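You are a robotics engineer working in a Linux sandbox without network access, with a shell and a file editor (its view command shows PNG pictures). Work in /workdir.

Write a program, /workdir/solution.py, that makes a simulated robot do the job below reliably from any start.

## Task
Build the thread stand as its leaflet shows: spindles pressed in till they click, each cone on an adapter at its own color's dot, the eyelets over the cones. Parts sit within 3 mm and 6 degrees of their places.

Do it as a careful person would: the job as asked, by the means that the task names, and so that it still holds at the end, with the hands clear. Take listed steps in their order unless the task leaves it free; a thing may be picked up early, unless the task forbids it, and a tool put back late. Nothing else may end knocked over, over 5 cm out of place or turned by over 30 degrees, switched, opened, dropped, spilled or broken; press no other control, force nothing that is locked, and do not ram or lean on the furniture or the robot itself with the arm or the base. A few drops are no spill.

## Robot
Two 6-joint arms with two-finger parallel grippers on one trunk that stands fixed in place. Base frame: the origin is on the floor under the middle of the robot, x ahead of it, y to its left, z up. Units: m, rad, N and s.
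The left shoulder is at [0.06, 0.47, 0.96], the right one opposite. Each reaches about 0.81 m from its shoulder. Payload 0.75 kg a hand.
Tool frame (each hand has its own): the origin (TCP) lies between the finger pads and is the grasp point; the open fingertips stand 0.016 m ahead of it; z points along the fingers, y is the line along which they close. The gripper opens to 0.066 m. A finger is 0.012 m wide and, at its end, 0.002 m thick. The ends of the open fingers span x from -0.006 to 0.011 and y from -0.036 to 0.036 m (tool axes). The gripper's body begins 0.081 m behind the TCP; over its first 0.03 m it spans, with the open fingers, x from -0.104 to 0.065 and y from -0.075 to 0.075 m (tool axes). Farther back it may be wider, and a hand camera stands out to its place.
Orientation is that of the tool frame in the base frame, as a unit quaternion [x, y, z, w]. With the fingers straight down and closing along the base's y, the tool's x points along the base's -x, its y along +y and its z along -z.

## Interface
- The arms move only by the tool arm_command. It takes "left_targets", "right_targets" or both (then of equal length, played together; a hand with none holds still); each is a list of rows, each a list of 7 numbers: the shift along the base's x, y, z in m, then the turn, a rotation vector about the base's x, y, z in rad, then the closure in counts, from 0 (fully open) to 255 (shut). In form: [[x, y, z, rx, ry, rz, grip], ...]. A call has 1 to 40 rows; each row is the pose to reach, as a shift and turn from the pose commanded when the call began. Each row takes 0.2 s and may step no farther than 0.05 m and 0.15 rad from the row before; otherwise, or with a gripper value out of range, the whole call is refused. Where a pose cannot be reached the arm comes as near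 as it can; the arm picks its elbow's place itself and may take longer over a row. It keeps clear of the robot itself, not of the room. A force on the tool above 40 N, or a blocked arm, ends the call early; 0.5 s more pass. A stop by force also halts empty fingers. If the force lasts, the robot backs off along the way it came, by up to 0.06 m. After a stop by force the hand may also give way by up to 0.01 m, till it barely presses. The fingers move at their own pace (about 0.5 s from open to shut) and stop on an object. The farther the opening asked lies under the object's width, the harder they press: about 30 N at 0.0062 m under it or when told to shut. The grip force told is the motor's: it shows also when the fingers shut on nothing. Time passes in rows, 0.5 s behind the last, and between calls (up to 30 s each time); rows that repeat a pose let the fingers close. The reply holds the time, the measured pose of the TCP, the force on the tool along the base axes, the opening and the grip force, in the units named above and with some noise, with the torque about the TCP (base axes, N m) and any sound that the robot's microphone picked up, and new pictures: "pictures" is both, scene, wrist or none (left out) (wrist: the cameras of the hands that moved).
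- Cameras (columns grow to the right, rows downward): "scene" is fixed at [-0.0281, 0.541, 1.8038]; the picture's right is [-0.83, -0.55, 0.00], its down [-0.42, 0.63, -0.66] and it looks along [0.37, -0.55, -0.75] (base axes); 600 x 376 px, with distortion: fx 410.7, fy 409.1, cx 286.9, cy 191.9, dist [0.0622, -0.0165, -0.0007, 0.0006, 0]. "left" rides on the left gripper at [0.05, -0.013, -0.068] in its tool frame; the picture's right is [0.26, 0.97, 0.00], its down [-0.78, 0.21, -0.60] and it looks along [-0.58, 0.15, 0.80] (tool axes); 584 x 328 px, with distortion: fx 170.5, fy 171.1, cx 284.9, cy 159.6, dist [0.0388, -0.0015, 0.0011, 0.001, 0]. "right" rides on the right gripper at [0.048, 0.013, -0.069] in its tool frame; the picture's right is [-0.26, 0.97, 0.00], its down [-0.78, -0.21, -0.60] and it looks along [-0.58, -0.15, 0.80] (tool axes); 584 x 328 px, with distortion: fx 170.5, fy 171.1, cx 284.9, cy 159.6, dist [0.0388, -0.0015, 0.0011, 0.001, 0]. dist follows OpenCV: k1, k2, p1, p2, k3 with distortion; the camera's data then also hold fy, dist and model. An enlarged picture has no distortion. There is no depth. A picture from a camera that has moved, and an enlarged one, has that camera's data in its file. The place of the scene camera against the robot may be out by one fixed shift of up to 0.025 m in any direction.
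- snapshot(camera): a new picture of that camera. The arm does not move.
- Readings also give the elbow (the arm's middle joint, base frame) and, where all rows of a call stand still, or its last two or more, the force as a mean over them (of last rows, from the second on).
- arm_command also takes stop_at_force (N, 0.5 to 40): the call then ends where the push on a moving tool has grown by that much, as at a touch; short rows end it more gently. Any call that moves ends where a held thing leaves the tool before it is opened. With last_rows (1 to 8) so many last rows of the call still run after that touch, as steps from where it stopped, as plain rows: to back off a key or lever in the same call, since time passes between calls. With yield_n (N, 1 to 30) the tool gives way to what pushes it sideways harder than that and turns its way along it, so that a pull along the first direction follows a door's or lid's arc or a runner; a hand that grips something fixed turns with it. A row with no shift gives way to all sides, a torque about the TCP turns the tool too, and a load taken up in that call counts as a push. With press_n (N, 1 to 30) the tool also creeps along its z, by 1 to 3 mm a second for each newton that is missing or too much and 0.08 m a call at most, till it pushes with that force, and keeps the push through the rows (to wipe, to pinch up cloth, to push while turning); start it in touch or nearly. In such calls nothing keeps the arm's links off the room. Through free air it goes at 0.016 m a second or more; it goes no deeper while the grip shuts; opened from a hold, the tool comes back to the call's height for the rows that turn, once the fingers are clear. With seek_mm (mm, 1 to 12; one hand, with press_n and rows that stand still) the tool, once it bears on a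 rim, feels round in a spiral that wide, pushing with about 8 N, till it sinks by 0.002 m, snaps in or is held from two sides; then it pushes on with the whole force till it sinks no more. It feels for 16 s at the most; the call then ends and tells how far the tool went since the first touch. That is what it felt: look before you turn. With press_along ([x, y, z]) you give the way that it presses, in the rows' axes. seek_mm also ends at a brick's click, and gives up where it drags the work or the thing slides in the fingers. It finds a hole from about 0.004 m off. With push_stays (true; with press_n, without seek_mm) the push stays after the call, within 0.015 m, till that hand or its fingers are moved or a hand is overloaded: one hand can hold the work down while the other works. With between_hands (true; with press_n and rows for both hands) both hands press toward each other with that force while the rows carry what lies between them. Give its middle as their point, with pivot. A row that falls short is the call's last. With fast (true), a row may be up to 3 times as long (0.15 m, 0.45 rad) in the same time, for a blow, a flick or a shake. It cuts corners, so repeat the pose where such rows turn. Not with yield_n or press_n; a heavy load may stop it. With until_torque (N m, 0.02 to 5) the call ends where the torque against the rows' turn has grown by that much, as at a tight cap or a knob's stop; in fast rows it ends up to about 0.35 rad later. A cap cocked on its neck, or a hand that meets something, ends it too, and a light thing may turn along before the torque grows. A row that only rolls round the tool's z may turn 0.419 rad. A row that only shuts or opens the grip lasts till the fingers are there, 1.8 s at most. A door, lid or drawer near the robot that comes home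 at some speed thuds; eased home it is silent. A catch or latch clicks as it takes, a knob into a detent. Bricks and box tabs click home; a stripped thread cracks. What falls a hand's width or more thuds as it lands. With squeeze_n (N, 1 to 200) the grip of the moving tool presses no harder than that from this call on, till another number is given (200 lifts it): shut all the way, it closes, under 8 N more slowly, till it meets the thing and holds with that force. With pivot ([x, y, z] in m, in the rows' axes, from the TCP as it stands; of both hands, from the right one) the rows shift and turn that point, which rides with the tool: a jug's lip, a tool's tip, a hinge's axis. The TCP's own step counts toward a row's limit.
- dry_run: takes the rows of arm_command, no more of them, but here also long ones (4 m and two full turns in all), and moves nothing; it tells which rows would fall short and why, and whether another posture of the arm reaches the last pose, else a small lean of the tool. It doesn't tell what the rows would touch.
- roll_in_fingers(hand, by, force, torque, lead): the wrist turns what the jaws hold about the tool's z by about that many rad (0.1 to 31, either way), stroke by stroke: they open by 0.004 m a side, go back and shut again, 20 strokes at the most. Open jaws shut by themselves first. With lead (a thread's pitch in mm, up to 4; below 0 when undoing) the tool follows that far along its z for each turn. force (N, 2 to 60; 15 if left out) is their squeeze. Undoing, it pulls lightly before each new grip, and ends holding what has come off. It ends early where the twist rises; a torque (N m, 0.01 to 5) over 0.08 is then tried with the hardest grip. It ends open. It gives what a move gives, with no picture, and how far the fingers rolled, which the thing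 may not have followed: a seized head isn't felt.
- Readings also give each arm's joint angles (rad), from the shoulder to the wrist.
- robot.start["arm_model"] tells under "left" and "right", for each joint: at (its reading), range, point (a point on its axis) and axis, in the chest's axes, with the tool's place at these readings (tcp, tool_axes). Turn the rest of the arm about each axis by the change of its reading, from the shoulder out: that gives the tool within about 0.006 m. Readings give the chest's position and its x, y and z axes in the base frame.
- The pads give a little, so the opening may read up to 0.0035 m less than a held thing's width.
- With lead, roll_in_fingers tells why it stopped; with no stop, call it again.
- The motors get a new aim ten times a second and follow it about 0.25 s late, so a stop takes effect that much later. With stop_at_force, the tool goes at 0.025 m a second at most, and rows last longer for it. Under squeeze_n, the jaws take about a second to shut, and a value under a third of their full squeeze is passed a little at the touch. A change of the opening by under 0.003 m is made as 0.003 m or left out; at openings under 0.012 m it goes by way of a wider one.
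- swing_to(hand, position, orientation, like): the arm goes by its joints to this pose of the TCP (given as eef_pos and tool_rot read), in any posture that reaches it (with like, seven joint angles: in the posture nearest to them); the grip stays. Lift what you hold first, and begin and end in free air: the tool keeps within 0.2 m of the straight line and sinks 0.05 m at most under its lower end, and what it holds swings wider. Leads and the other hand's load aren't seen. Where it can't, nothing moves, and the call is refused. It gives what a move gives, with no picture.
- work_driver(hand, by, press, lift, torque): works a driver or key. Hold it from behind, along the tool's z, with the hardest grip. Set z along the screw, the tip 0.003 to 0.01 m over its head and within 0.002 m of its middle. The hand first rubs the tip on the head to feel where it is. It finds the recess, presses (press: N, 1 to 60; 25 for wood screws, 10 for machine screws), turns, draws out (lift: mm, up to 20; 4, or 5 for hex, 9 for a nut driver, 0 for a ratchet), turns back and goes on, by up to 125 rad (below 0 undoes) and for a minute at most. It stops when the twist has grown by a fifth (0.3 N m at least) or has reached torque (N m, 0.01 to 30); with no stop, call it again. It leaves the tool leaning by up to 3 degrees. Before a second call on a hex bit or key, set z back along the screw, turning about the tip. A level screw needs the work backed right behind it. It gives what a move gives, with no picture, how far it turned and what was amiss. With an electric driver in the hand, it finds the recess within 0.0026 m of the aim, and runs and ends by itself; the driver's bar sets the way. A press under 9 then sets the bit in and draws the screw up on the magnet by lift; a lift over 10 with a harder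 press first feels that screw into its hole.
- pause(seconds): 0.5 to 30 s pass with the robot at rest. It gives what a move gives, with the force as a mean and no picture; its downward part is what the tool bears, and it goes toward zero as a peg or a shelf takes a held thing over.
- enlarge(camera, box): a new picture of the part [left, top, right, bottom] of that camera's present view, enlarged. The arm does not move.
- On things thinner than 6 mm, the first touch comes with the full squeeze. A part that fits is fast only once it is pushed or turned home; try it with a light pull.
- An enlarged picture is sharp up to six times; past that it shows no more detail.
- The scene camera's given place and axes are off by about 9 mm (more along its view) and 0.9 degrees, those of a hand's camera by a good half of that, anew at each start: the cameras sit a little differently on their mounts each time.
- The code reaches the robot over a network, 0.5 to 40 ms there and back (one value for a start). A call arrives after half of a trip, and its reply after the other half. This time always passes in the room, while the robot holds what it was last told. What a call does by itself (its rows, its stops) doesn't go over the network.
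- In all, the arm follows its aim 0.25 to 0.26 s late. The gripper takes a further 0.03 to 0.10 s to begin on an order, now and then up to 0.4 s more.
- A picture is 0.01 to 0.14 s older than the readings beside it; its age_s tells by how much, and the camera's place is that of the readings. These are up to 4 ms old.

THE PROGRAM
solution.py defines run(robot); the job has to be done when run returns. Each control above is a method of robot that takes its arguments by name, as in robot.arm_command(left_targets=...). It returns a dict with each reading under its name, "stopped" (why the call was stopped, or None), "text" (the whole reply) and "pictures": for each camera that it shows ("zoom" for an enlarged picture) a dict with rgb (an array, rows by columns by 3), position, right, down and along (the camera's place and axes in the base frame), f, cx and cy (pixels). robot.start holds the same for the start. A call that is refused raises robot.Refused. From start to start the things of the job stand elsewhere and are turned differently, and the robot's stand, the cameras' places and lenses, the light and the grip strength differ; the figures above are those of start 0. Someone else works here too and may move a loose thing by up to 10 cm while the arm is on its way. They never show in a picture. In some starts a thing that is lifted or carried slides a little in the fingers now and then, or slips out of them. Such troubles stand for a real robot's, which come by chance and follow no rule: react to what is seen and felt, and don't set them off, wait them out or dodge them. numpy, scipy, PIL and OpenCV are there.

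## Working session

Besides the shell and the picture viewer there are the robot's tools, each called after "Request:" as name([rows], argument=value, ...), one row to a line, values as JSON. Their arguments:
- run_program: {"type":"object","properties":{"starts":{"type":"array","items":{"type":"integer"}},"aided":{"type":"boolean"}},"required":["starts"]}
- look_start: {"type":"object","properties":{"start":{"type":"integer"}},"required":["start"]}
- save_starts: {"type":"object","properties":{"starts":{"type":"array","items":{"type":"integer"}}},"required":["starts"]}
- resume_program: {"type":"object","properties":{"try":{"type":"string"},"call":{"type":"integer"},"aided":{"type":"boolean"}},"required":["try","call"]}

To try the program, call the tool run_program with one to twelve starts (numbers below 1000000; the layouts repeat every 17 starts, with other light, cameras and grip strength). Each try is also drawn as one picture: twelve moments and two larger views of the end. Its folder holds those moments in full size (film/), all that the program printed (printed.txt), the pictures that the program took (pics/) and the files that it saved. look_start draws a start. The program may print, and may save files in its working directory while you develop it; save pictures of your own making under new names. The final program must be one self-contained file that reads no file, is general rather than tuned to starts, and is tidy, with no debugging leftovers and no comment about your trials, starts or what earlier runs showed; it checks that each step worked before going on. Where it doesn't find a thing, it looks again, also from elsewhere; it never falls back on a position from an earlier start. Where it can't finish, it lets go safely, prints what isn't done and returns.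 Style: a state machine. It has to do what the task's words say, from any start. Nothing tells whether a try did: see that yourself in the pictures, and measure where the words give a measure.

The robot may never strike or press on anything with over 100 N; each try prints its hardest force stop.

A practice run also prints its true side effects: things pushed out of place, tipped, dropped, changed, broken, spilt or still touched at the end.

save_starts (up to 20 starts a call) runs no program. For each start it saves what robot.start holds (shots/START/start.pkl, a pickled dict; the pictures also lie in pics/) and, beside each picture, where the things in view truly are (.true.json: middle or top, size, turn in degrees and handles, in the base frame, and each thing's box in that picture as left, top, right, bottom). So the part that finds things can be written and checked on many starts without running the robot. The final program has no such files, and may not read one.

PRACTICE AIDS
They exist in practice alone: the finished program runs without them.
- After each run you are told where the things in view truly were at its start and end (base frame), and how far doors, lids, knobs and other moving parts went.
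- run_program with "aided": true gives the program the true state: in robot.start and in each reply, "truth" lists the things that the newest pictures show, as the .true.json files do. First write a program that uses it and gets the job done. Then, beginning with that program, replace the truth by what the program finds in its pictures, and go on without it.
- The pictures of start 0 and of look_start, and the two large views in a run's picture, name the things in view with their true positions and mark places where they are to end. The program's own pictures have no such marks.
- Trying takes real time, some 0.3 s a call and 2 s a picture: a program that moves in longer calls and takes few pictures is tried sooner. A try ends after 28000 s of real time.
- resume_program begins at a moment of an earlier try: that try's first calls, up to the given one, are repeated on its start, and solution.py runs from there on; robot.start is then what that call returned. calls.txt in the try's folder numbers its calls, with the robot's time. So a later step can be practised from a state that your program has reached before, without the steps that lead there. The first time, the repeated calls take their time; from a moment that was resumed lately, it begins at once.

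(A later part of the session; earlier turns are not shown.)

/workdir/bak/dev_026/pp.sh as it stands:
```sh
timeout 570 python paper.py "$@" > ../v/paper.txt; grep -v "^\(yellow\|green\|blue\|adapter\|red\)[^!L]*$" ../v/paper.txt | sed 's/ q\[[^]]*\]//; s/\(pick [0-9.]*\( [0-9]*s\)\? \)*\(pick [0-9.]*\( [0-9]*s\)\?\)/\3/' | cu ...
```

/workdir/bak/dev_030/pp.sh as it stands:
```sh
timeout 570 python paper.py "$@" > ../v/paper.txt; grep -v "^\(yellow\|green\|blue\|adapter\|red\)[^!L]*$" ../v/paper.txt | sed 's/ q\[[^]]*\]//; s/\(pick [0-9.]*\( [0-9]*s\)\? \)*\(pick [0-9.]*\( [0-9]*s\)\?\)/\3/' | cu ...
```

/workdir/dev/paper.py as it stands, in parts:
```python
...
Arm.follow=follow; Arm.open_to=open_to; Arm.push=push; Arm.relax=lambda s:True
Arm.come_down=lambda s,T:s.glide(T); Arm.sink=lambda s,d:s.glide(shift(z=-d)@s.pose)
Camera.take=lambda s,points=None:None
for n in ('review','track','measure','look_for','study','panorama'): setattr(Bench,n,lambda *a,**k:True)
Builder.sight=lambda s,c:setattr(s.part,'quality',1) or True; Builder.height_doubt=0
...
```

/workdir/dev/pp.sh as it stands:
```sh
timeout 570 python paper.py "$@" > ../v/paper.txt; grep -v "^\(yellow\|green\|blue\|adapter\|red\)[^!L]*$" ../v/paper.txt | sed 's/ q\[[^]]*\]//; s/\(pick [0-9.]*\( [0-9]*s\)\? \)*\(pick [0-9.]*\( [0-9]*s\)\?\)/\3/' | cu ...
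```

```bash
cd /workdir/dev; sed -i "s/'look_for','study','panorama')/'look_for','study','panorama','in_view')/" paper.py; sed -i 's/^Arm.come_down=lambda s,T:s.glide(T);/Arm.strokes=0; Arm.come_down=lambda s,T:s.glide(T);/' paper.py; sh pp.sh 0 1 2 3 4 5 6 7 8 | grep -v "^spindle.*c[0-9.]* seat [01]\.[0-9]$"
```

```text
== L0
mast    pick 2.3 R:h99 w24/38 l-45 c1.2 seat 0.8
bar     pick 3.9 R:h19 w32/42 l30 c3.5 seat 0.2
cpu 63
== L1
adapter pick 10.8 L:h20 w22/36 l-45 c1.4 pass 5.7 2s LAY 2.2[ 0.4  -0.14] yaw46 pick 1.5 R:h19 w22/36 l0 c1.1 seat 0.4
mast    pick 2.5 R:h99 w8/22 l-45 c1.5 seat 0.7
bar     pick 5.5 R:h18 w32/42 l45 c4.1 seat 0.6
cpu 104
== L3
spindle pick 4.3 R:h41 w11/25 l75 c1.3 seat 2.4
mast    pick 2.1 R:h99 w24/38 l-45 c1.1 seat 0.7
bar     pick 3.9 R:h19 w32/42 l30 c3.4 seat 0.2
cpu 71
== L2
spindle pick 6.2 4s R:h41 w11/25 l75 c1.3 seat 4.2
mast    pick 2.2 R:h99 w24/38 l-45 c1.2 seat 0.7
bar     pick 5.5 R:h18 w32/42 l45 c4.1 seat 0.5
cpu 116
== L4
spindle pick 5.7 2s R:h36 w11/21 l-60 c3.1 seat 2.0
mast    pick 3.9 R:h121 w24/38 l-75 c1.9 seat 1.4
bar     pick 4.4 R:h19 w32/42 l30 c3.5 seat 0.9
cpu 89
== L5
spindle pick 9.7 3s R:h55 w11/21 l60 c3.7 seat 2.5
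mast    pick 3.7 R:h121 w24/38 l-75 c1.9 seat 1.5
bar     pick 5.1 R:h18 w32/42 l45 c4.1 seat 0.5
cpu 87
== L6
mast    pick 1.5 R:h98 w24/38 l15 c1.4 seat 0.1
bar     pick 3.7 R:h19 w32/42 l30 c3.4 seat 0.2
cpu 95
== L7
mast    pick 2.5 R:h99 w8/22 l-45 c1.5 seat 0.7
bar     pick 4.5 R:h19 w32/42 l30 c3.4 seat 0.6
cpu 142
== L8
mast    pick 1.6 R:h78 w24/38 l30 c1.3 seat 0.2
bar     pick 12.5 R:h20 w32/42 l15 c3.0 LAY 3.7[ 0.46 -0.56] yaw58 pick 3.5 R:h20 w32/42 l15 c2.8 seat 0.6
cpu 57
```

```bash
cd /workdir/dev; sh pp.sh 9 10 11 12 13 14 15 16 | grep -v "^spindle.*c[0-9.]* seat [01]\.[0-9]$"
```

```text
== L10
mast    pick 1.7 R:h78 w24/38 l30 c1.4 seat 0.2
bar     pick 3.7 R:h19 w32/42 l30 c3.5 seat 0.2
cpu 62
== L9
spindle pick 4.6 R:h41 w11/25 l75 c1.3 seat 2.7
mast    pick 2.7 R:h99 w24/38 l-45 c1.2 seat 0.7
bar     pick 5.0 R:h18 w32/42 l45 c4.1 seat 0.5
cpu 82
== L12
mast    pick 3.2 R:h121 w24/38 l-60 c1.8 seat 1.0
bar     pick 5.1 R:h18 w32/42 l45 c4.1 seat 0.5
cpu 61
== L11
mast    pick 2.5 R:h99 w8/22 l-45 c1.5 seat 0.7
bar     pick 5.5 R:h18 w32/42 l45 c4.2 seat 0.5
cpu 85
== L14
mast    pick 1.7 R:h78 w24/38 l30 c1.2 seat 0.4
bar     pick 3.7 R:h19 w32/42 l30 c3.5 seat 0.2
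cpu 58
== L13
mast    pick 1.7 R:h78 w24/38 l30 c1.4 seat 0.2
bar     pick 5.4 R:h18 w32/42 l45 c4.1 seat 0.5
cpu 75
== L16
mast    pick 2.1 R:h99 w24/38 l-45 c1.1 seat 0.7
bar     pick 4.5 R:h19 w32/42 l30 c3.5 seat 0.2
cpu 51
== L15
mast    pick 7.7 L:h48 w8/22 l135 c1.1 pass 2.1[0.1  0.17 0.09] R:h99 w24/38 l-45 c1.1 seat 0.7
bar     pick 3.8 R:h19 w32/42 l30 c3.5 seat 0.3
cpu 80
```

Request:
run_program(starts=[189,195,200,175,185,182,205,208,213], aided=true)

```text
start 189: the program ran to its end; ended at 922 s after 598 calls; force stops 0; side effects: none; picture: runs/033_start189/film.png
truly, at the start (base frame, m): thread stand base middle [0.54, -0.176, 0.928], turned -99.0 degrees; cone adapter middle [0.402, -0.078, 0.922], turned 47.0 degrees; red thread cone middle [0.412, -0.542, 0.95], turned -87.0 degrees; cone adapter middle [0.415, -0.136, 0.922], turned -108.0 degrees; yellow thread cone middle [0.505, -0.363, 0.95], turned -65.0 degrees; cone adapter middle [0.431, -0.212, 0.922], turned 117.0 degrees; green thread cone middle [0.428, -0.418, 0.95], turned 83.0 degrees; cone adapter middle [0.42, -0.282, 0.922], turned -129.0 degrees; blue thread cone middle [0.503, -0.485, 0.95], turned 153.0 degrees; flat mast middle [0.425, 0.019, 0.994], turned -92.0 degrees; thread guide bar middle [0.596, -0.438, 0.917], turned -91.0 degrees; cone spindle middle [0.493, 0.186, 0.922], turned -44.0 degrees; cone spindle middle [0.43, 0.189, 0.963], turned -92.0 degrees; cone spindle middle [0.477, 0.142, 0.934], turned -27.0 degrees; cone spindle middle [0.508, 0.096, 0.922], turned -18.0 degrees; spindle rack middle [0.428, 0.137, 0.923], turned -92.0 degrees
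truly, at the end (base frame, m): thread stand base middle [0.54, -0.176, 0.928], turned -99.0 degrees; red thread cone middle [0.542, -0.075, 0.972], turned -35.0 degrees; cone adapter middle [0.542, -0.075, 0.944], turned -131.0 degrees; yellow thread cone middle [0.53, -0.141, 0.972], turned -40.0 degrees; green thread cone middle [0.521, -0.205, 0.972], turned 106.0 degrees; blue thread cone middle [0.512, -0.27, 0.972], turned 175.0 degrees; flat mast middle [0.572, -0.181, 0.994], turned -99.0 degrees; thread guide bar middle [0.549, -0.177, 1.062], turned -100.0 degrees; cone spindle middle [0.522, -0.206, 0.954], turned 21.0 degrees; cone spindle middle [0.532, -0.141, 0.954], turned -117.0 degrees; cone spindle middle [0.511, -0.272, 0.954], turned -32.0 degrees
truly, parts that move: glue drawer slides from 0 (shut) to 320 (open) mm: 0 at the start, 0 to 0 on the way, 0 at the end; spares drawer slides from 0 (shut) to 320 (open) mm: 0 at the start, 0 to 0 on the way, 0 at the end
#329 line_up: the right hand was stopped on its way
done 14 calls 598 wall 1335 cpu 207 rss 297

start 195: the program ran to its end; ended at 834 s after 564 calls; force stops 0; side effects: none; picture: runs/033_start195/film.png
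truly, at the start (base frame, m): thread stand base middle [0.5, -0.253, 0.928], turned -83.0 degrees; cone adapter middle [0.4, -0.233, 0.922], turned 83.0 degrees; red thread cone middle [0.347, -0.526, 0.95], turned -100.0 degrees; cone adapter middle [0.335, -0.141, 0.922], turned -86.0 degrees; yellow thread cone middle [0.442, -0.456, 0.95], turned -84.0 degrees; cone adapter middle [0.349, -0.304, 0.922], turned 19.0 degrees; green thread cone middle [0.368, -0.428, 0.95], turned -71.0 degrees; cone adapter middle [0.337, -0.351, 0.922], turned 18.0 degrees; blue thread cone middle [0.438, -0.525, 0.95], turned 1.0 degrees; flat mast middle [0.375, -0.028, 0.994], turned -90.0 degrees; thread guide bar middle [0.542, -0.578, 0.917], turned 90.0 degrees; cone spindle middle [0.47, 0.199, 0.922], turned -63.0 degrees; cone spindle middle [0.33, 0.115, 0.935], turned 168.0 degrees; cone spindle middle [0.409, 0.095, 0.937], turned 8.0 degrees; cone spindle middle [0.432, -0.078, 0.922], turned -131.0 degrees; red thread drawer middle [0.716, 0.543, 1.086], slid to 0.0 (shut 0.0, open 0.135)
truly, at the end (base frame, m): thread stand base middle [0.5, -0.253, 0.928], turned -83.0 degrees; red thread cone middle [0.475, -0.156, 0.972], turned -44.0 degrees; yellow thread cone middle [0.481, -0.222, 0.972], turned -44.0 degrees; green thread cone middle [0.489, -0.287, 0.972], turned -64.0 degrees; blue thread cone middle [0.499, -0.352, 0.972], turned 38.0 degrees; flat mast middle [0.534, -0.249, 0.994], turned -83.0 degrees; thread guide bar middle [0.512, -0.251, 1.063], turned -83.0 degrees; cone spindle middle [0.49, -0.287, 0.954], turned 122.0 degrees
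truly, parts that move: red thread drawer slides from 0 (shut) to 135 (open) mm: 0 at the start, 0 to 0 on the way, 0 at the end; spares drawer slides from 0 (shut) to 320 (open) mm: 0 at the start, 0 to 0 on the way, 0 at the end; glue drawer slides from 0 (shut) to 320 (open) mm: 0 at the start, 0 to 0 on the way, 0 at the end
#403 pick: the yellow cone is not where it was
done 14 calls 564 wall 1113 cpu 145 rss 287

start 200: the program ran to its end; ended at 1070 s after 722 calls; force stops 0; side effects: none; picture: runs/033_start200/film.png
truly, at the start (base frame, m): thread stand base middle [0.501, -0.235, 0.928], turned -97.0 degrees; cone adapter middle [0.392, -0.123, 0.922], turned 44.0 degrees; red thread cone middle [0.486, -0.619, 0.95], turned 110.0 degrees; cone adapter middle [0.387, -0.2, 0.922], turned -70.0 degrees; yellow thread cone middle [0.503, -0.439, 0.95], turned 103.0 degrees; cone adapter middle [0.4, -0.259, 0.922], turned -99.0 degrees; green thread cone middle [0.418, -0.421, 0.95], turned -150.0 degrees; cone adapter middle [0.389, -0.345, 0.922], turned 43.0 degrees; blue thread cone middle [0.428, -0.547, 0.95], turned -90.0 degrees; flat mast middle [0.396, -0.045, 0.994], turned -89.0 degrees; thread guide bar middle [0.596, -0.52, 0.917], turned -90.0 degrees; cone spindle middle [0.529, 0.196, 0.922], turned 59.0 degrees; cone spindle middle [0.393, 0.125, 0.963], turned -89.0 degrees; cone spindle middle [0.431, 0.043, 0.922], turned -138.0 degrees; cone spindle middle [0.437, -0.015, 0.935], turned 3.0 degrees
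truly, at the end (base frame, m): thread stand base middle [0.501, -0.235, 0.928], turned -97.0 degrees; cone adapter middle [0.475, -0.331, 0.944], turned 67.0 degrees; red thread cone middle [0.499, -0.134, 0.972], turned -137.0 degrees; cone adapter middle [0.483, -0.266, 0.944], turned -46.0 degrees; yellow thread cone middle [0.491, -0.2, 0.972], turned 142.0 degrees; cone adapter middle [0.498, -0.135, 0.944], turned -77.0 degrees; green thread cone middle [0.482, -0.266, 0.972], turned -127.0 degrees; cone adapter middle [0.491, -0.2, 0.944], turned 65.0 degrees; blue thread cone middle [0.476, -0.331, 0.972], turned -52.0 degrees; flat mast middle [0.535, -0.239, 0.994], turned -96.0 degrees; thread guide bar middle [0.513, -0.237, 1.063], turned -95.0 degrees; cone spindle middle [0.475, -0.331, 0.954], turned 102.0 degrees
truly, parts that move: glue drawer slides from 0 (shut) to 320 (open) mm: 0 at the start, 0 to 0 on the way, 0 at the end; spares drawer slides from 0 (shut) to 320 (open) mm: 0 at the start, 0 to 0 on the way, 0 at the end; bulb drawer slides from 0 (shut) to 320 (open) mm: 0 at the start, 0 to 0 on the way, 0 at the end; odds drawer slides from 0 (shut) to 320 (open) mm: 0 at the start, 0 to 0 on the way, 0 at the end
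#220 check_seat: the spindle is not home
#604 line_up: the mast does not go on
#628 pick: the fingers closed to 0.0 mm
done 14 calls 722 wall 1451 cpu 212 rss 302

start 175: the program ran to its end; ended at 902 s after 572 calls; force stops 0; side effects: none; picture: runs/033_start175/film.png
truly, at the start (base frame, m): thread stand base middle [0.57, -0.19, 0.928], turned -90.0 degrees; cone adapter middle [0.484, -0.054, 0.922], turned 112.0 degrees; red thread cone middle [0.479, -0.47, 0.95], turned -81.0 degrees; cone adapter middle [0.47, -0.152, 0.922], turned -99.0 degrees; yellow thread cone middle [0.531, -0.395, 0.95], turned -63.0 degrees; cone adapter middle [0.462, -0.2, 0.922], turned -3.0 degrees; green thread cone middle [0.436, -0.32, 0.95], turned 142.0 degrees; cone adapter middle [0.48, -0.251, 0.922], turned -98.0 degrees; blue thread cone middle [0.56, -0.508, 0.95], turned -68.0 degrees; flat mast middle [0.51, 0.057, 0.994], turned -79.0 degrees; thread guide bar middle [0.636, -0.445, 0.917], turned -90.0 degrees; cone spindle middle [0.517, 0.26, 0.935], turned -24.0 degrees; cone spindle middle [0.478, 0.224, 0.963], turned -79.0 degrees; cone spindle middle [0.456, 0.118, 0.934], turned -158.0 degrees; cone spindle middle [0.548, 0.02, 0.922], turned 163.0 degrees; spindle rack middle [0.488, 0.173, 0.923], turned -79.0 degrees
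truly, at the end (base frame, m): thread stand base middle [0.57, -0.19, 0.928], turned -90.0 degrees; red thread cone middle [0.555, -0.092, 0.972], turned -50.0 degrees; yellow thread cone middle [0.555, -0.157, 0.972], turned -48.0 degrees; green thread cone middle [0.556, -0.222, 0.972], turned 157.0 degrees; blue thread cone middle [0.556, -0.288, 0.972], turned -54.0 degrees; flat mast middle [0.604, -0.19, 0.994], turned -90.0 degrees; thread guide bar middle [0.583, -0.19, 1.063], turned -90.0 degrees; cone spindle middle [0.556, -0.223, 0.954], turned 102.0 degrees
truly, parts that move: glue drawer slides from 0 (shut) to 320 (open) mm: 0 at the start, 0 to 0 on the way, 0 at the end; spares drawer slides from 0 (shut) to 320 (open) mm: 0 at the start, 0 to 0 on the way, 0 at the end
done 14 calls 572 wall 1240 cpu 179 rss 291

start 185: the program ran to its end; ended at 1066 s after 661 calls; force stops 0; side effects: none; picture: runs/033_start185/film.png
truly, at the start (base frame, m): thread stand base middle [0.499, -0.165, 0.928], turned -86.0 degrees; cone adapter middle [0.323, -0.042, 0.922], turned 101.0 degrees; red thread cone middle [0.34, -0.456, 0.95], turned 90.0 degrees; cone adapter middle [0.391, -0.149, 0.922], turned -56.0 degrees; yellow thread cone middle [0.458, -0.403, 0.95], turned -116.0 degrees; cone adapter middle [0.338, -0.178, 0.922], turned -75.0 degrees; green thread cone middle [0.362, -0.331, 0.95], turned -138.0 degrees; cone adapter middle [0.353, -0.243, 0.922], turned -165.0 degrees; blue thread cone middle [0.425, -0.495, 0.95], turned -72.0 degrees; flat mast middle [0.365, 0.025, 0.994], turned -92.0 degrees; thread guide bar middle [0.536, -0.445, 0.917], turned -90.0 degrees; cone spindle middle [0.424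, 0.295, 0.922], turned 177.0 degrees; cone spindle middle [0.331, 0.212, 0.922], turned -159.0 degrees; cone spindle middle [0.308, 0.131, 0.922], turned 179.0 degrees; cone spindle middle [0.4, 0.017, 0.922], turned -138.0 degrees; spindle rack middle [0.369, 0.142, 0.923], turned -92.0 degrees
truly, at the end (base frame, m): thread stand base middle [0.499, -0.165, 0.928], turned -86.0 degrees; red thread cone middle [0.477, -0.068, 0.972], turned -173.0 degrees; yellow thread cone middle [0.484, -0.133, 0.972], turned -98.0 degrees; green thread cone middle [0.488, -0.198, 0.972], turned -134.0 degrees; blue thread cone middle [0.492, -0.264, 0.972], turned -54.0 degrees; flat mast middle [0.531, -0.163, 0.994], turned -86.0 degrees; thread guide bar middle [0.508, -0.164, 1.062], turned -88.0 degrees
truly, parts that move: yellow thread drawer slides from 0 (shut) to 135 (open) mm: 0 at the start, 0 to 0 on the way, 0 at the end; bobbins drawer slides from 0 (shut) to 135 (open) mm: 0 at the start, 0 to 0 on the way, 0 at the end; odds drawer slides from 0 (shut) to 320 (open) mm: 0 at the start, 0 to 0 on the way, 0 at the end; red thread drawer slides from 0 (shut) to 135 (open) mm: 0 at the start, 0 to 0 on the way, 0 at the end; glue drawer slides from 0 (shut) to 320 (open) mm: 0 at the start, 0 to 0 on the way, 0 at the end; spares drawer slides from 0 (shut) to 320 (open) mm: 0 at the start, 0 to 0 on the way, 0 at the end
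#184 check_seat: the spindle is not home
#426 pick: the red cone is not where it was
done 14 calls 661 wall 1439 cpu 207 rss 310

start 182: the program ran to its end; ended at 835 s after 559 calls; force stops 0; side effects: none; picture: runs/033_start182/film.png
truly, at the start (base frame, m): thread stand base middle [0.577, -0.201, 0.928], turned -92.0 degrees; cone adapter middle [0.483, -0.081, 0.922], turned 165.0 degrees; red thread cone middle [0.492, -0.603, 0.95], turned -95.0 degrees; cone adapter middle [0.469, -0.189, 0.922], turned -106.0 degrees; yellow thread cone middle [0.535, -0.429, 0.95], turned -108.0 degrees; cone adapter middle [0.467, -0.274, 0.922], turned -81.0 degrees; green thread cone middle [0.452, -0.442, 0.95], turned -13.0 degrees; cone adapter middle [0.463, -0.359, 0.922], turned -150.0 degrees; blue thread cone middle [0.56, -0.539, 0.95], turned -87.0 degrees; flat mast middle [0.485, 0.02, 0.994], turned -87.0 degrees; thread guide bar middle [0.634, -0.508, 0.917], turned -89.0 degrees; cone spindle middle [0.51, 0.279, 0.922], turned 83.0 degrees; cone spindle middle [0.436, 0.209, 0.922], turned -5.0 degrees; cone spindle middle [0.524, 0.155, 0.934], turned 6.0 degrees; cone spindle middle [0.483, 0.074, 0.963], turned -87.0 degrees; spindle rack middle [0.479, 0.138, 0.923], turned -87.0 degrees
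truly, at the end (base frame, m): thread stand base middle [0.577, -0.201, 0.928], turned -92.0 degrees; cone adapter middle [0.566, -0.102, 0.944], turned 147.0 degrees; red thread cone middle [0.567, -0.103, 0.972], turned -2.0 degrees; yellow thread cone middle [0.565, -0.167, 0.972], turned -64.0 degrees; green thread cone middle [0.561, -0.233, 0.972], turned 16.0 degrees; blue thread cone middle [0.56, -0.298, 0.972], turned -73.0 degrees; flat mast middle [0.61, -0.202, 0.994], turned -92.0 degrees; thread guide bar middle [0.586, -0.201, 1.063], turned -92.0 degrees; cone spindle middle [0.561, -0.299, 0.954], turned -25.0 degrees
truly, parts that move: glue drawer slides from 0 (shut) to 320 (open) mm: 0 at the start, 0 to 0 on the way, 0 at the end; spares drawer slides from 0 (shut) to 320 (open) mm: 0 at the start, 0 to 0 on the way, 0 at the end
done 14 calls 559 wall 1134 cpu 140 rss 286

start 205: the program ran to its end; ended at 1022 s after 639 calls; force stops 0; side effects: none; picture: runs/033_start205/film.png
truly, at the start (base frame, m): thread stand base middle [0.542, -0.17, 0.928], turned -102.0 degrees; cone adapter middle [0.523, 0.014, 0.922], turned 115.0 degrees; red thread cone middle [0.398, -0.437, 0.95], turned 126.0 degrees; cone adapter middle [0.434, -0.079, 0.922], turned -108.0 degrees; yellow thread cone middle [0.503, -0.355, 0.95], turned -90.0 degrees; cone adapter middle [0.394, -0.191, 0.922], turned -69.0 degrees; green thread cone middle [0.475, -0.418, 0.95], turned 5.0 degrees; cone adapter middle [0.39, -0.305, 0.922], turned -101.0 degrees; blue thread cone middle [0.468, -0.546, 0.95], turned 144.0 degrees; flat mast middle [0.426, 0.025, 0.994], turned -91.0 degrees; thread guide bar middle [0.581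, -0.486, 0.917], turned -86.0 degrees; cone spindle middle [0.431, 0.317, 0.941], turned 69.0 degrees; cone spindle middle [0.483, 0.232, 0.922], turned 126.0 degrees; cone spindle middle [0.39, 0.107, 0.922], turned -33.0 degrees; cone spindle middle [0.372, 0.088, 0.922], turned 56.0 degrees; spindle rack middle [0.428, 0.143, 0.923], turned -91.0 degrees
truly, at the end (base frame, m): thread stand base middle [0.542, -0.17, 0.928], turned -102.0 degrees; cone adapter middle [0.507, -0.264, 0.944], turned 102.0 degrees; red thread cone middle [0.55, -0.071, 0.972], turned -157.0 degrees; cone adapter middle [0.549, -0.07, 0.944], turned -127.0 degrees; yellow thread cone middle [0.534, -0.135, 0.972], turned -89.0 degrees; cone adapter middle [0.534, -0.135, 0.944], turned -96.0 degrees; green thread cone middle [0.521, -0.201, 0.972], turned 38.0 degrees; blue thread cone middle [0.507, -0.264, 0.972], turned -167.0 degrees; flat mast middle [0.575, -0.177, 0.994], turned -102.0 degrees; thread guide bar middle [0.553, -0.173, 1.063], turned -102.0 degrees; cone spindle middle [0.548, -0.07, 0.954], turned 66.0 degrees; cone spindle middle [0.535, -0.135, 0.954], turned -41.0 degrees; cone spindle middle [0.521, -0.199, 0.954], turned 29.0 degrees
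truly, parts that move: glue drawer slides from 0 (shut) to 320 (open) mm: 0 at the start, 0 to 0 on the way, 0 at the end; spares drawer slides from 0 (shut) to 320 (open) mm: 0 at the start, 0 to 0 on the way, 0 at the end; red thread drawer slides from 0 (shut) to 135 (open) mm: 0 at the start, 0 to 0 on the way, 0 at the end
#403 press_home: the red cone does not go on
#468 press_home: the yellow cone does not go on
done 14 calls 639 wall 1398 cpu 215 rss 303

start 208: the program ran to its end; ended at 956 s after 621 calls; force stops 0; side effects: none; picture: runs/033_start208/film.png
truly, at the start (base frame, m): thread stand base middle [0.528, -0.176, 0.928], turned -95.0 degrees; cone adapter middle [0.42, -0.046, 0.922], turned 164.0 degrees; red thread cone middle [0.399, -0.44, 0.95], turned 140.0 degrees; cone adapter middle [0.423, -0.124, 0.922], turned 42.0 degrees; yellow thread cone middle [0.489, -0.404, 0.95], turned -149.0 degrees; cone adapter middle [0.41, -0.177, 0.922], turned -119.0 degrees; green thread cone middle [0.408, -0.351, 0.95], turned 59.0 degrees; cone adapter middle [0.416, -0.244, 0.922], turned -5.0 degrees; blue thread cone middle [0.482, -0.563, 0.95], turned 98.0 degrees; flat mast middle [0.506, 0.063, 0.994], turned -83.0 degrees; thread guide bar middle [0.586, -0.445, 0.917], turned -90.0 degrees; cone spindle middle [0.477, 0.289, 0.963], turned -83.0 degrees; cone spindle middle [0.45, 0.139, 0.922], turned -124.0 degrees; cone spindle middle [0.573, 0.151, 0.922], turned -20.0 degrees; cone spindle middle [0.433, 0.018, 0.922], turned -170.0 degrees; spindle rack middle [0.491, 0.18, 0.923], turned -83.0 degrees
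truly, at the end (base frame, m): thread stand base middle [0.528, -0.176, 0.928], turned -95.0 degrees; red thread cone middle [0.521, -0.077, 0.972], turned -180.0 degrees; yellow thread cone middle [0.516, -0.142, 0.972], turned -124.0 degrees; green thread cone middle [0.51, -0.208, 0.972], turned 70.0 degrees; blue thread cone middle [0.505, -0.273, 0.972], turned -146.0 degrees; flat mast middle [0.562, -0.179, 0.994], turned -95.0 degrees; thread guide bar middle [0.541, -0.176, 1.063], turned -98.0 degrees; cone spindle middle [0.512, -0.208, 0.954], turned -139.0 degrees; cone spindle middle [0.517, -0.142, 0.954], turned 81.0 degrees; cone spindle middle [0.506, -0.274, 0.954], turned 89.0 degrees; cone spindle middle [0.523, -0.076, 0.954], turned -123.0 degrees
truly, parts that move: glue drawer slides from 0 (shut) to 320 (open) mm: 0 at the start, 0 to 0 on the way, 0 at the end; spares drawer slides from 0 (shut) to 320 (open) mm: 0 at the start, 0 to 0 on the way, 0 at the end
#94 line_up: the spindle cannot be brought over its seat
done 14 calls 621 wall 1325 cpu 193 rss 296

start 213: the program ran to its end; ended at 962 s after 644 calls; force stops 0; side effects: none; picture: runs/033_start213/film.png
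truly, at the start (base frame, m): thread stand base middle [0.548, -0.171, 0.928], turned -93.0 degrees; cone adapter middle [0.447, -0.082, 0.922], turned 108.0 degrees; red thread cone middle [0.427, -0.526, 0.95], turned -169.0 degrees; cone adapter middle [0.438, -0.162, 0.922], turned 87.0 degrees; yellow thread cone middle [0.539, -0.408, 0.95], turned -135.0 degrees; cone adapter middle [0.437, -0.211, 0.922], turned -19.0 degrees; green thread cone middle [0.449, -0.357, 0.95], turned 164.0 degrees; cone adapter middle [0.452, -0.281, 0.922], turned -8.0 degrees; blue thread cone middle [0.539, -0.561, 0.95], turned -25.0 degrees; flat mast middle [0.496, 0.01, 0.994], turned -82.0 degrees; thread guide bar middle [0.634, -0.441, 0.917], turned -94.0 degrees; cone spindle middle [0.421, 0.294, 0.92], turned -156.0 degrees; cone spindle middle [0.474, 0.179, 0.963], turned -82.0 degrees; cone spindle middle [0.482, 0.121, 0.963], turned -82.0 degrees; cone spindle middle [0.489, 0.064, 0.963], turned -82.0 degrees; spindle rack middle [0.481, 0.127, 0.923], turned -82.0 degrees
truly, at the end (base frame, m): thread stand base middle [0.548, -0.171, 0.928], turned -93.0 degrees; red thread cone middle [0.54, -0.071, 0.972], turned -70.0 degrees; yellow thread cone middle [0.535, -0.136, 0.972], turned -107.0 degrees; green thread cone middle [0.533, -0.202, 0.972], turned 175.0 degrees; blue thread cone middle [0.528, -0.268, 0.972], turned 93.0 degrees; flat mast middle [0.58, -0.173, 0.994], turned -93.0 degrees; thread guide bar middle [0.557, -0.172, 1.062], turned -93.0 degrees; cone spindle middle [0.532, -0.203, 0.954], turned 58.0 degrees
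truly, parts that move: spares drawer slides from 0 (shut) to 320 (open) mm: 0 at the start, 0 to 0 on the way, 0 at the end; glue drawer slides from 0 (shut) to 320 (open) mm: 0 at the start, 0 to 0 on the way, 0 at the end; odds drawer slides from 0 (shut) to 320 (open) mm: 0 at the start, 0 to 0 on the way, 0 at the end; bulb drawer slides from 0 (shut) to 320 (open) mm: 0 at the start, 0 to 0 on the way, 0 at the end
#65 line_up: there is no free way for the right hand
#74 line_up: there is no free way for the right hand
#398 press_home: the red cone does not go on
#506 make_room: no blue cone is within sight and reach
#506 make_room: no blue cone is within sight and reach
done 14 calls 644 wall 1364 cpu 205 rss 283
```

```bash
cd /workdir/dev; python lg.py 033_start205 370 500 | cut -c1-600; python lg.py 033_start213 50 100 | cut -c1-500; python lg.py 033_start213 365 540 | cut -c1-600; python lg.py 033_start200 180 250 | cut -c1-600; python lg.py 033_start200 520 730 | cut -c1-900; python lg.py 033_start208 60 130 | cut -c1-600; python lg.py 033_start208 580 630 | cut -c1-600; python lg.py 033_start189 315 380 | cut -c1-600; python lg.py 033_start185 130 215 | cut -c1-600
```

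```text
/workdir/runs/033_start205  | 378 LINE_ s72.0/3.8 72.3/3.7 62.9/1.4 s63.2/1.5 65.2/0.6 s65.2/0.5 59.0/0.6 54.1/0.6 49.6/0.2 | 395 PRESS P4:1.6 -2.1/4.6 !! press_home: the red cone does not go on
403 RECOV xsthim xrred  | 414 LINE_ xrred  s78.4/1.0 78.5/1.0 62.8/1.3 s63.3/0.8 60.1/0.5 56.2/0.5 46.6/1.3 | 428 PRESS P4:0.2 23.8/0.3 P8:0.1 23.8/0.3 | 438 CHECK 2.0/0.2 s2.0/0.2
440 PICK yellow cone R:h55 w34/48 l30 c0.4 t0 xryell xryell xryell xryell xryell | 449 LINE_ xryell xryell s71.4/5.7 70.0/6.0 62.4/2.8 63.9/1.1 58.2/0.9 52.1/0.6 | 462 PRESS P4:-0.1 25.8/4.7 !! press_home: the yellow cone does not go on
468 RECOV xryell xryell | 478 LINE_ xryell xryell s72.5/5.6 73.3/6.5 64.5/1.9 62.7/0.6 57.8/0.7 51.9/0.9 | 491 PRESS P4:2.3 xryell 0.1/1.3
/workdir/runs/033_start213  | 55 CHECK 0.3/0.1
56 PICK spindle R:h44 w11/25 l-60 c1.9 t0 xrspin xrspin | 65 LINE_ !! line_up: there is no free way for the right hand
65 RECOV xrspin xrspin xrspin xrspin | 74 LINE_ !! line_up: there is no free way for the right hand
74 RECOV xsthim | 81 SET_D xrspin xrspin
88 PICK spindle L:h18 w11/25 l-75 c1.2 t105 | 99 HAND_ xlspin xlspin R:h50 w11/25 l30 c1.4 t60 xrspin xrspin
/workdir/runs/033_start213  | 365 CHECK -0.1/0.2 s-0.1/0.2
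367 PICK red cone R:h56 w34/48 l45 c0.4 t0 | 376 LINE_ xrred  s66.6/10.2 66.6/10.2 63.6/2.5 s63.1/2.0 61.5/0.9 s61.3/1.1 57.9/1.4 52.1/2.2 | 391 PRESS P4:-0.0 16.5/7.3 !! press_home: the red cone does not go on
398 RECOV xsadap xrred  | 409 LINE_ xrred  xrred  xrred  s79.6/6.2 80.0/6.3 60.8/3.0 s61.5/3.5 63.8/2.0 s64.2/1.6 63.9/0.3 s64.1/0.4 59.5/0.4 53.4/0.6 | 427 PRESS P4:0.2 23.6/1.4 P8:-0.2 23.8/1.2 | 437 CHECK xrbase 0.4/0.1 s0.2/0.0
439 PICK yellow cone R:h55 w34/48 l30 c0.4 t0 xryell xryell xryell xryell xryell xryell | 449 LINE_ xryell xryell xryell s74.5/3.5 74.0/3.0 62.6/0.8 58.1/0.7 51.1/0.5 | 460 PRESS P4:0.1 0.0/1.2 | 471 CHECK 0.1/0.8
472 PICK green cone R:h55 w34/48 l15 c0.5 t0 xrgree | 483 LINE_ xrgree xrgree s76.7/0.9 76.7/0.9 63.8/2.1 62.6/0.4 58.5/0.3 52.2/0.9 | 496 PRESS P4:0.2 0.0/1.1 | 505 CHECK 0.5/0.8
506 PICK blue cone | 506 MAKE_ !! make_room: no blue cone is within sight and reach
506 RECOV
506 PICK blue cone | 506 MAKE_ !! make_room: no blue cone is within sight and reach
506 RECOV
506 SURVE xsthim xsthim xlthim
528 PICK blue cone R:h55 w34/48 l30 c0.4 t0 xrblue | 537 LINE_ xrblue xrblue xrblue xrblue s71.8/1.7 71.8/1.8 64.6/1.8 s64.7/1.6 63.1/1.1 s63.3/1.2 56.1/0.9 51.9/1.2
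/workdir/runs/033_start200  | 189 LINE_ xrspin s28.3/0.1 28.3/0.1 10.5/0.9 14.3/0.9 14.9/0.1 9.9/0.3 3.5/0.4 | 204 PRESS P10:0.3 1.3/0.3 P15:1.8 0.0/0.4 P20:5.1 | 214 CHECK 1.5/0.2 s1.6/0.2 1.5/0.2 s1.5/0.2 !! check_seat: the spindle is not home
220 RECOV | 220 PRESS R:h20 w11/25 l0 c1.0 t0 xrspin P10:0.4 1.3/0.2 P15:0.2 1.2/0.2 P20:3.3 1.4/0.1 P24:2.8 0.5/0.3 <238 heard: snap> P28:0.8* | 241 CHECK 0.5/0.1
242 PICK adapter R:h19 w22/36 l15 c1.2 t0 xradap
/workdir/runs/033_start200 
604 RECOV xsthim xrmast | 613 SET_D xrmast
619 PICK mast R:h124 w24/34 l-75 c7.4 t90 !! pick: the fingers closed to 0.0 mm
628 RECOV
629 SURVE xsmast xsthim xsthim xlspoo
651 PICK mast R:h106 w24/34 l-45 c6.3 t90 xrmast xrmast xrmast xrmast xrmast | 660 LINE_ xrmast xrmast s47.2/4.7 47.5/4.8 34.6/1.6 s33.9/2.7 33.7/1.0 s33.5/1.6 34.1/0.3 s33.5/0.8 xrbase 28.9/0.1 23.1/3.0 | 679 PRESS P6:0.9 0.8/1.0 | 686 CHECK -0.1/0.2
687 PICK bar R:h18 w32/42 l45 c4.2 t0 xrbar | 697 LINE_ xrbar s29.9/5.6 30.1/5.4 19.6/0.7 21.2/0.8 21.2/1.4 20.9/0.4 16.1/0.2 10.1/0.3 | 714 PRESS P5:0.3 0.1/1.0 | 720 CHECK xrbase 0.1/0.3 | 721 FINIS
/workdir/runs/033_start208  | 68 HAND_ xlspin R:h40 w11/25 l15 c0.9 t47 xrspin | 82 LINE_ xrspin s26.1/1.3 26.2/1.2 10.1/0.5 12.8/0.5 12.0/2.0 !! line_up: the spindle cannot be brought over its seat
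94 RECOV xrspin xrspin xrspin xrspin | 103 LINE_ xrspin s30.4/1.7 30.4/1.8 11.8/1.6 12.9/1.3 14.4/0.1 9.3/0.2 3.7/0.4 | 118 PRESS P10:0.2 1.3/0.2 P15:0.2 1.2/0.4 <125 heard: snap> P20:1.2* | 128 CHECK 0.4/0.1
129 PICK spindle L:h19 w11/25 l60 c1.7 t0 xlbar xlspin
/workdir/runs/033_start208  | 583 SET_D xrbar
589 PICK bar R:h19 w32/42 l30 c3.5 t0 | 599 LINE_ xrbar s30.2/3.3 33.7/6.4 21.9/2.7 19.6/0.5 14.8/1.5 10.0/0.7 | 612 PRESS P5:-0.1 0.7/1.2 | 619 CHECK 0.7/0.1 | 620 FINIS
/workdir/runs/033_start189  | 318 CHECK -0.5/0.3
319 PICK adapter R:h19 w22/36 l0 c1.1 t0 | 328 LINE_ <329 stopped in row 5 (right hand): the held thing left the tool; the comma> !! line_up: the right hand was stopped on its way
329 RECOV
329 SURVE xsadap
351 PICK adapter R:h19 w22/36 l0 c1.1 t0 xradap | 360 LINE_ xradap s76.3/1.3 76.4/1.2 63.1/1.7 62.6/0.6 58.8/0.6 51.6/0.4 | 373 PRESS P4:0.4 0.1/0.6
/workdir/runs/033_start185  | 137 HAND_ R:h31 w11/25 l0 c0.6 t58 xrspin | 152 LINE_ s25.9/1.0 25.9/1.0 11.4/2.9 15.3/3.4 15.1/1.2 15.4/0.3 10.3/1.1 2.7/0.1 | 169 PRESS P10:-0.0 1.4/0.3 P15:0.1 1.3/0.1 P20:4.6 | 178 CHECK 1.5/0.2 s1.6/0.2 1.6/0.2 s1.6/0.2 !! check_seat: the spindle is not home
184 RECOV | 184 PRESS R:h20 w11/25 l0 c1.0 t0 xrspin P10:0.7 1.4/0.4 P15:0.3 1.2/0.5 <198 heard: snap> P20:5.8* | 201 CHECK 0.4/0.1
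202 PICK spindle | 202 MAKE_
202 PICK mast L:h102 w8/22 l-45 c2.1 t0 xlmast xlmast | 213 SET_D xlmast xlmast xlmast
```

```bash
cd /workdir/dev; for a in "205 395 403" "205 462 468" "205 428 440" "213 391 398"; do set -- $a; echo "-- $a"; awk "/== call $2 /,/== call $3 /" ../runs/033_start$1/log.txt | grep -v "base sh\|spindle sh" | cut -c1-130; done;  python lg.py 033_start200 490 604 | cut -c1-900; awk "/== call 82 /,/== call 94 /" ../runs/033_start208/log.txt | grep -v "base sh" | cut -c1-130
```

```text
-- 205 395 403
== call 395 PRESS_HOME red cone done 8 wall 1027 cpu 175
#396 r 4 rows g255  F[5.4 4.3 0.8] w34.2  
      sink 15 moved [ -0.3  -0.6 -12.4   0.2  -0.1  -0.2]
#397 r 4 rows g255  F[4.  3.3 2.1] w34.2  
      sink 15 moved [ -0.4  -0.2 -10.5   0.3  -0.3   0.1]
#398 r 4 rows g255  F[1.6 0.4 1.3] w34.2  
      sink 15 moved [ 0.1 -0.2 -8.8  0.3 -0.6  0.1]
#399 r 4 rows g255  F[1.7 0.4 2.3] w34.2  
      sink 15 moved [ -0.4  -0.7 -12.   -0.1  -0.3   0.2]
#400 r 4 rows g255  F[ 2.1 -0.5  2.4] w34.2  
      sink 6 moved [ 0.1 -0.3 -6.1 -0.   0.  -0. ]
#401 r 4 rows g255  F[-2.9 -3.1  3.7] w34.2  
      push 4.0 sank 1.6 click False
   #402 right red cone sh0.71 cov0.78 sup73 d[-0.5 -0.7 -2.1  1.8 -0.4 -0.3]
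      sight right h-2.1 miss[4.04 2.18] tilt[-1.2  1.3 -0.1] sd2.48
#403 r 1 rows g255  F[3.4 3.7 0. ] w34.2  
!! press_home: the red cone does not go on
== call 403 RECOVER red cone done 8 wall 1042 cpu 176
-- 205 462 468
== call 462 PRESS_HOME yellow cone done 9 wall 1122 cpu 186
#463 r 4 rows g255  F[8.9 4.6 1.5] w35.7  
      sink 15 moved [ -0.3  -0.5 -13.5   0.   -0.1  -0.2]
#464 r 4 rows g255  F[6.5 5.9 2. ] w35.7  
      sink 15 moved [ -0.3  -0.4 -14.4   0.   -0.1  -0. ]
#465 r 4 rows g255  F[5.5 3.5 6.5] w35.7  
      sink 15 moved [ 1.7  1.3 -2.4  0.9 -1.4 -0. ]
#466 r 4 rows g255  F[-5.6 -3.8  5.3] w35.7  
      push 4.0 sank -0.1 click False
   #467 right yellow cone sh0.70 cov0.83 sup101 d[-0.4 -0.3 -1.   1.1 -0.3 -0.4]
      sight right h25.8 miss[ 2.91 -3.63] tilt[0.2 0.3 0.2] sd0.31
#468 r 1 rows g255  F[ 2.   0.4 -0.3] w35.7  
!! press_home: the yellow cone does not go on
== call 468 RECOVER yellow cone done 9 wall 1131 cpu 186
-- 205 428 440
== call 428 PRESS_HOME red cone done 8 wall 1072 cpu 181
#429 r 4 rows g255  F[5.5 6.5 1.1] w34.2  
      sink 15 moved [ -0.7   0.1 -11.7   0.1  -0.3   0.4]
#430 r 4 rows g255  F[5.4 4.  2.1] w34.2  
      sink 15 moved [ -0.2  -0.7 -10.8   0.   -0.2  -0.1]
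#431 r 4 rows g255  F[4.6 2.7 6.5] w34.2  
      sink 15 moved [ 1.8  1.1 -0.2  1.2 -1.7  0.1]
#432 r 4 rows g255  F[-3.4 -3.   6.9] w34.2  
      push 4.0 sank 0.2 click False
   #433 right red cone sh0.71 cov0.80 sup73 d[-0.5  0.1 -0.3  0.2 -0.1 -0.6]
      sight right h23.8 miss[ 0.32 -0.08] tilt[-0.5 -0.5  0.2] sd2.34
#434 r 4 rows g255  F[ 0.6  0.1 11.9] w34.2  
      push 8.0 sank 0.1 click False
   #435 right red cone sh0.70 cov0.80 sup73 d[ 0. -0.  0. -0.  0. -0.]
      sight right h23.8 miss[0.31 0.03] tilt[-0.3 -0.3  0.1] sd2.37
#436 r 1 rows g255  F[ 0.7  0.5 -1.4] w34.2  
#437 r 2 rows g67  F[ 0.5  1.  -0.5] w48.3  
#438 r 8 rows g67  F[1.5 1.3 0.4] w48.3  
      glide miss [ 0.1 -0.7  0.2 -0.2 -0.  -0. ]
== call 438 CHECK_SEAT red cone done 8 wall 1088 cpu 181
   #439 right red cone sh0.82 cov0.81 sup100 d[-10.7 -11.6   1.6   0.5  -1.   -2.3]
      sight right h2.0 miss[0.04 0.18] tilt[-1.5 -0.3  0. ] sd2.35
   #440 scene red cone sh0.85 cov0.86 sup132 d[-0.2  0.3  0.  -0.8 -0.1  0.1]
      sight scene h2.0 miss[-0.15  0.08] tilt[-0.6 -0.2  0. ] sd0.68
== call 440 NEXT_STEP red cone done 9 wall 1090 cpu 182
-- 213 391 398
== call 391 PRESS_HOME red cone done 8 wall 970 cpu 167
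#392 r 4 rows g255  F[5.3 3.2 1.7] w34.7  
      sink 15 moved [  1.2  -1.9 -12.   -0.1  -0.3  -0.1]
#393 r 4 rows g255  F[3.9 2.3 2.6] w34.7  
      sink 15 moved [ -0.3  -0.2 -11.3   0.1  -0.4  -0. ]
#394 r 4 rows g255  F[3.1 0.7 2.8] w34.7  
      sink 15 moved [ -0.3  -0.9 -10.9   0.3  -0.3   0. ]
#395 r 4 rows g255  F[1.7 0.7 9.6] w34.2  
      sink 15 moved [ 2.2  1.4 -1.6  1.2 -1.4 -0.1]
#396 r 4 rows g255  F[-1.6 -2.4  6.5] w34.1  
      push 4.0 sank -0.0 click False
   #397 right red cone sh0.75 cov0.50 sup74 d[-1.6 -0.2 -5.7  5.2 -0.9 -1.5]
      sight right h16.5 miss[-5.93 -4.25] tilt[-4.3  2.7  0.3] sd2.25
#398 r 1 rows g255  F[ 1.3  0.6 -1.1] w34.1  
!! press_home: the red cone does not go on
== call 398 RECOVER red cone done 8 wall 984 cpu 167
/workdir/runs/033_start200  | 499 PRESS P4:0.2 0.2/1.9 | 508 CHECK 0.3/0.3
509 PICK mast R:h78 w24/38 l30 c1.3 t0 | 518 LINE_ xsmast s44.5/0.9 44.5/0.9 34.9/1.3 35.4/0.6 31.6/0.9 32.3/2.1 32.4/2.1 32.6/2.5 33.7/1.0 31.6/1.6 31.4/1.9 31.7/1.9 32.3/1.9 35.2/0.6 32.8/0.5 32.2/2.6 35.7/1.0 32.5/2.3 32.7/3.4 35.6/2.0 34.3/0.8 32.5/0.7 32.4/1.7 32.6/1.9 32.0/2.2 36.0/2.3 xsmast s36.1/2.3 35.0/2.4 xsmast s35.0/2.4 34.8/2.1 xsmast s34.8/2.1 32.7/2.1 32.7/3.8 34.8/1.7 xsmast s34.8/1.7 35.5/1.3 xsmast s35.5/1.3 34.2/1.7 xsmast s34.2/1.7 33.1/2.4 33.0/3.7 35.5/2.2 xsmast s35.5/2.3 32.8/1.5 32.4/2.2 32.7/2.5 !! line_up: the mast does not go on
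604 RECOV xsthim xrmast
== call 82 LINE_UP spindle done 1 wall 470 cpu 107
#83 r 19 rows g255  F[-1.7 -1.   0.2] w9.5  
      travel 2 legs miss [ 0.4 -0.6 -1.6 -0.3 -0.   0.3] q[ 0.65  0.57  0.97 -0.06  1.33 -0.08] off[-1.21  0.35 -0.34  4.78  1.33 
   #84 right spindle sh0.79 cov0.96 sup130 d[ 0.   0.  -0.2  0.1  0.1  0.1]
   #84 right spindle sh0.79 cov0.96 sup130 d[ 0.4  5.4 -4.6  0.1  0.1  0.1]
   #84 right spindle sh0.69 cov0.96 sup111 d[ 0.8 10.6 -8.6 -0.5 -0.3 -0.3]
   #84 right spindle sh0.79 cov0.96 sup130 d[  1.3  16.2 -13.4   0.1   0.1   0.1]
   #84 right spindle FAILED
   #84 right spindle sh0.79 cov0.96 sup130 d[ 0.   0.  -0.2  0.1  0.1  0.1]
   #84 right spindle sh0.79 cov0.96 sup130 d[ 0.   0.  -0.2  0.1  0.1  0.1]
   #84 right spindle sh0.79 cov0.96 sup130 d[ 0.   0.  -0.2  0.1  0.1  0.1]
   #86 scene spindle sh0.90 cov0.89 sup124 d[-0. -0.  0.  0. -0.  0.]
      sight scene h26.1 miss[ 1.14 -0.59] tilt[-0.2 -0.1  0.2] sd0.22
   #87 right spindle sh0.78 cov0.97 sup127 d[ 0. -0. -0.  0.  0.  0.]
      sight right h26.2 miss[ 1.14 -0.49] tilt[-0.2 -0.1  0.2] sd0.18
#88 r 11 rows g255  F[4.9 2.3 3.8] w9.5  
      stroke miss [-0.   1.1 -4.1 -0.4  0.4 -0.1] trim [ -2.11 -10.21   6.73   1.94  -4.97  -3.37]
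   #89 right spindle sh0.86 cov0.98 sup139 d[ 0.   0.  -0.1 -0.   0.   0. ]
      sight right h10.1 miss[-0.36  0.4 ] tilt[-0.3  0.5 -0.1] sd0.30
#90 r 11 rows g255  F[3.7 2.5 1.9] w9.5  
      stroke miss [ 0.2  0.5 -1.2 -0.1 -0.  -0.2] trim [ -2.86 -11.32   6.75   3.27  -4.    -5.78]
   #91 right spindle sh0.83 cov0.98 sup136 d[-0.  -0.   0.1 -0.   0.   0. ]
      sight right h12.8 miss[0.05 0.46] tilt[-0.1  0.1 -0.2] sd0.28
#92 r 4 rows g255  F[-0.3 -1.3 -0.3] w9.5  
      sink 5 moved [-0.1  1.2 -0.9  0.3 -0.2  0.8]
   #93 right spindle sh0.82 cov0.98 sup132 d[ 0. -0. -0.  0.  0.  0.]
      sight right h12.0 miss[-0.33  1.97] tilt[0.2 0.1 0.5] sd0.29
#94 r 11 rows g255  F[1.8 0.4 2.1] w9.5  
      stroke miss [ 0.6  1.4  5.3  0.1 -0.3  0.2] trim [ -3.56 -11.76  14.39   3.59  -8.77  -5.06]
!! line_up: the spindle cannot be brought over its seat
== call 94 RECOVER spindle done 1 wall 489 cpu 108
```

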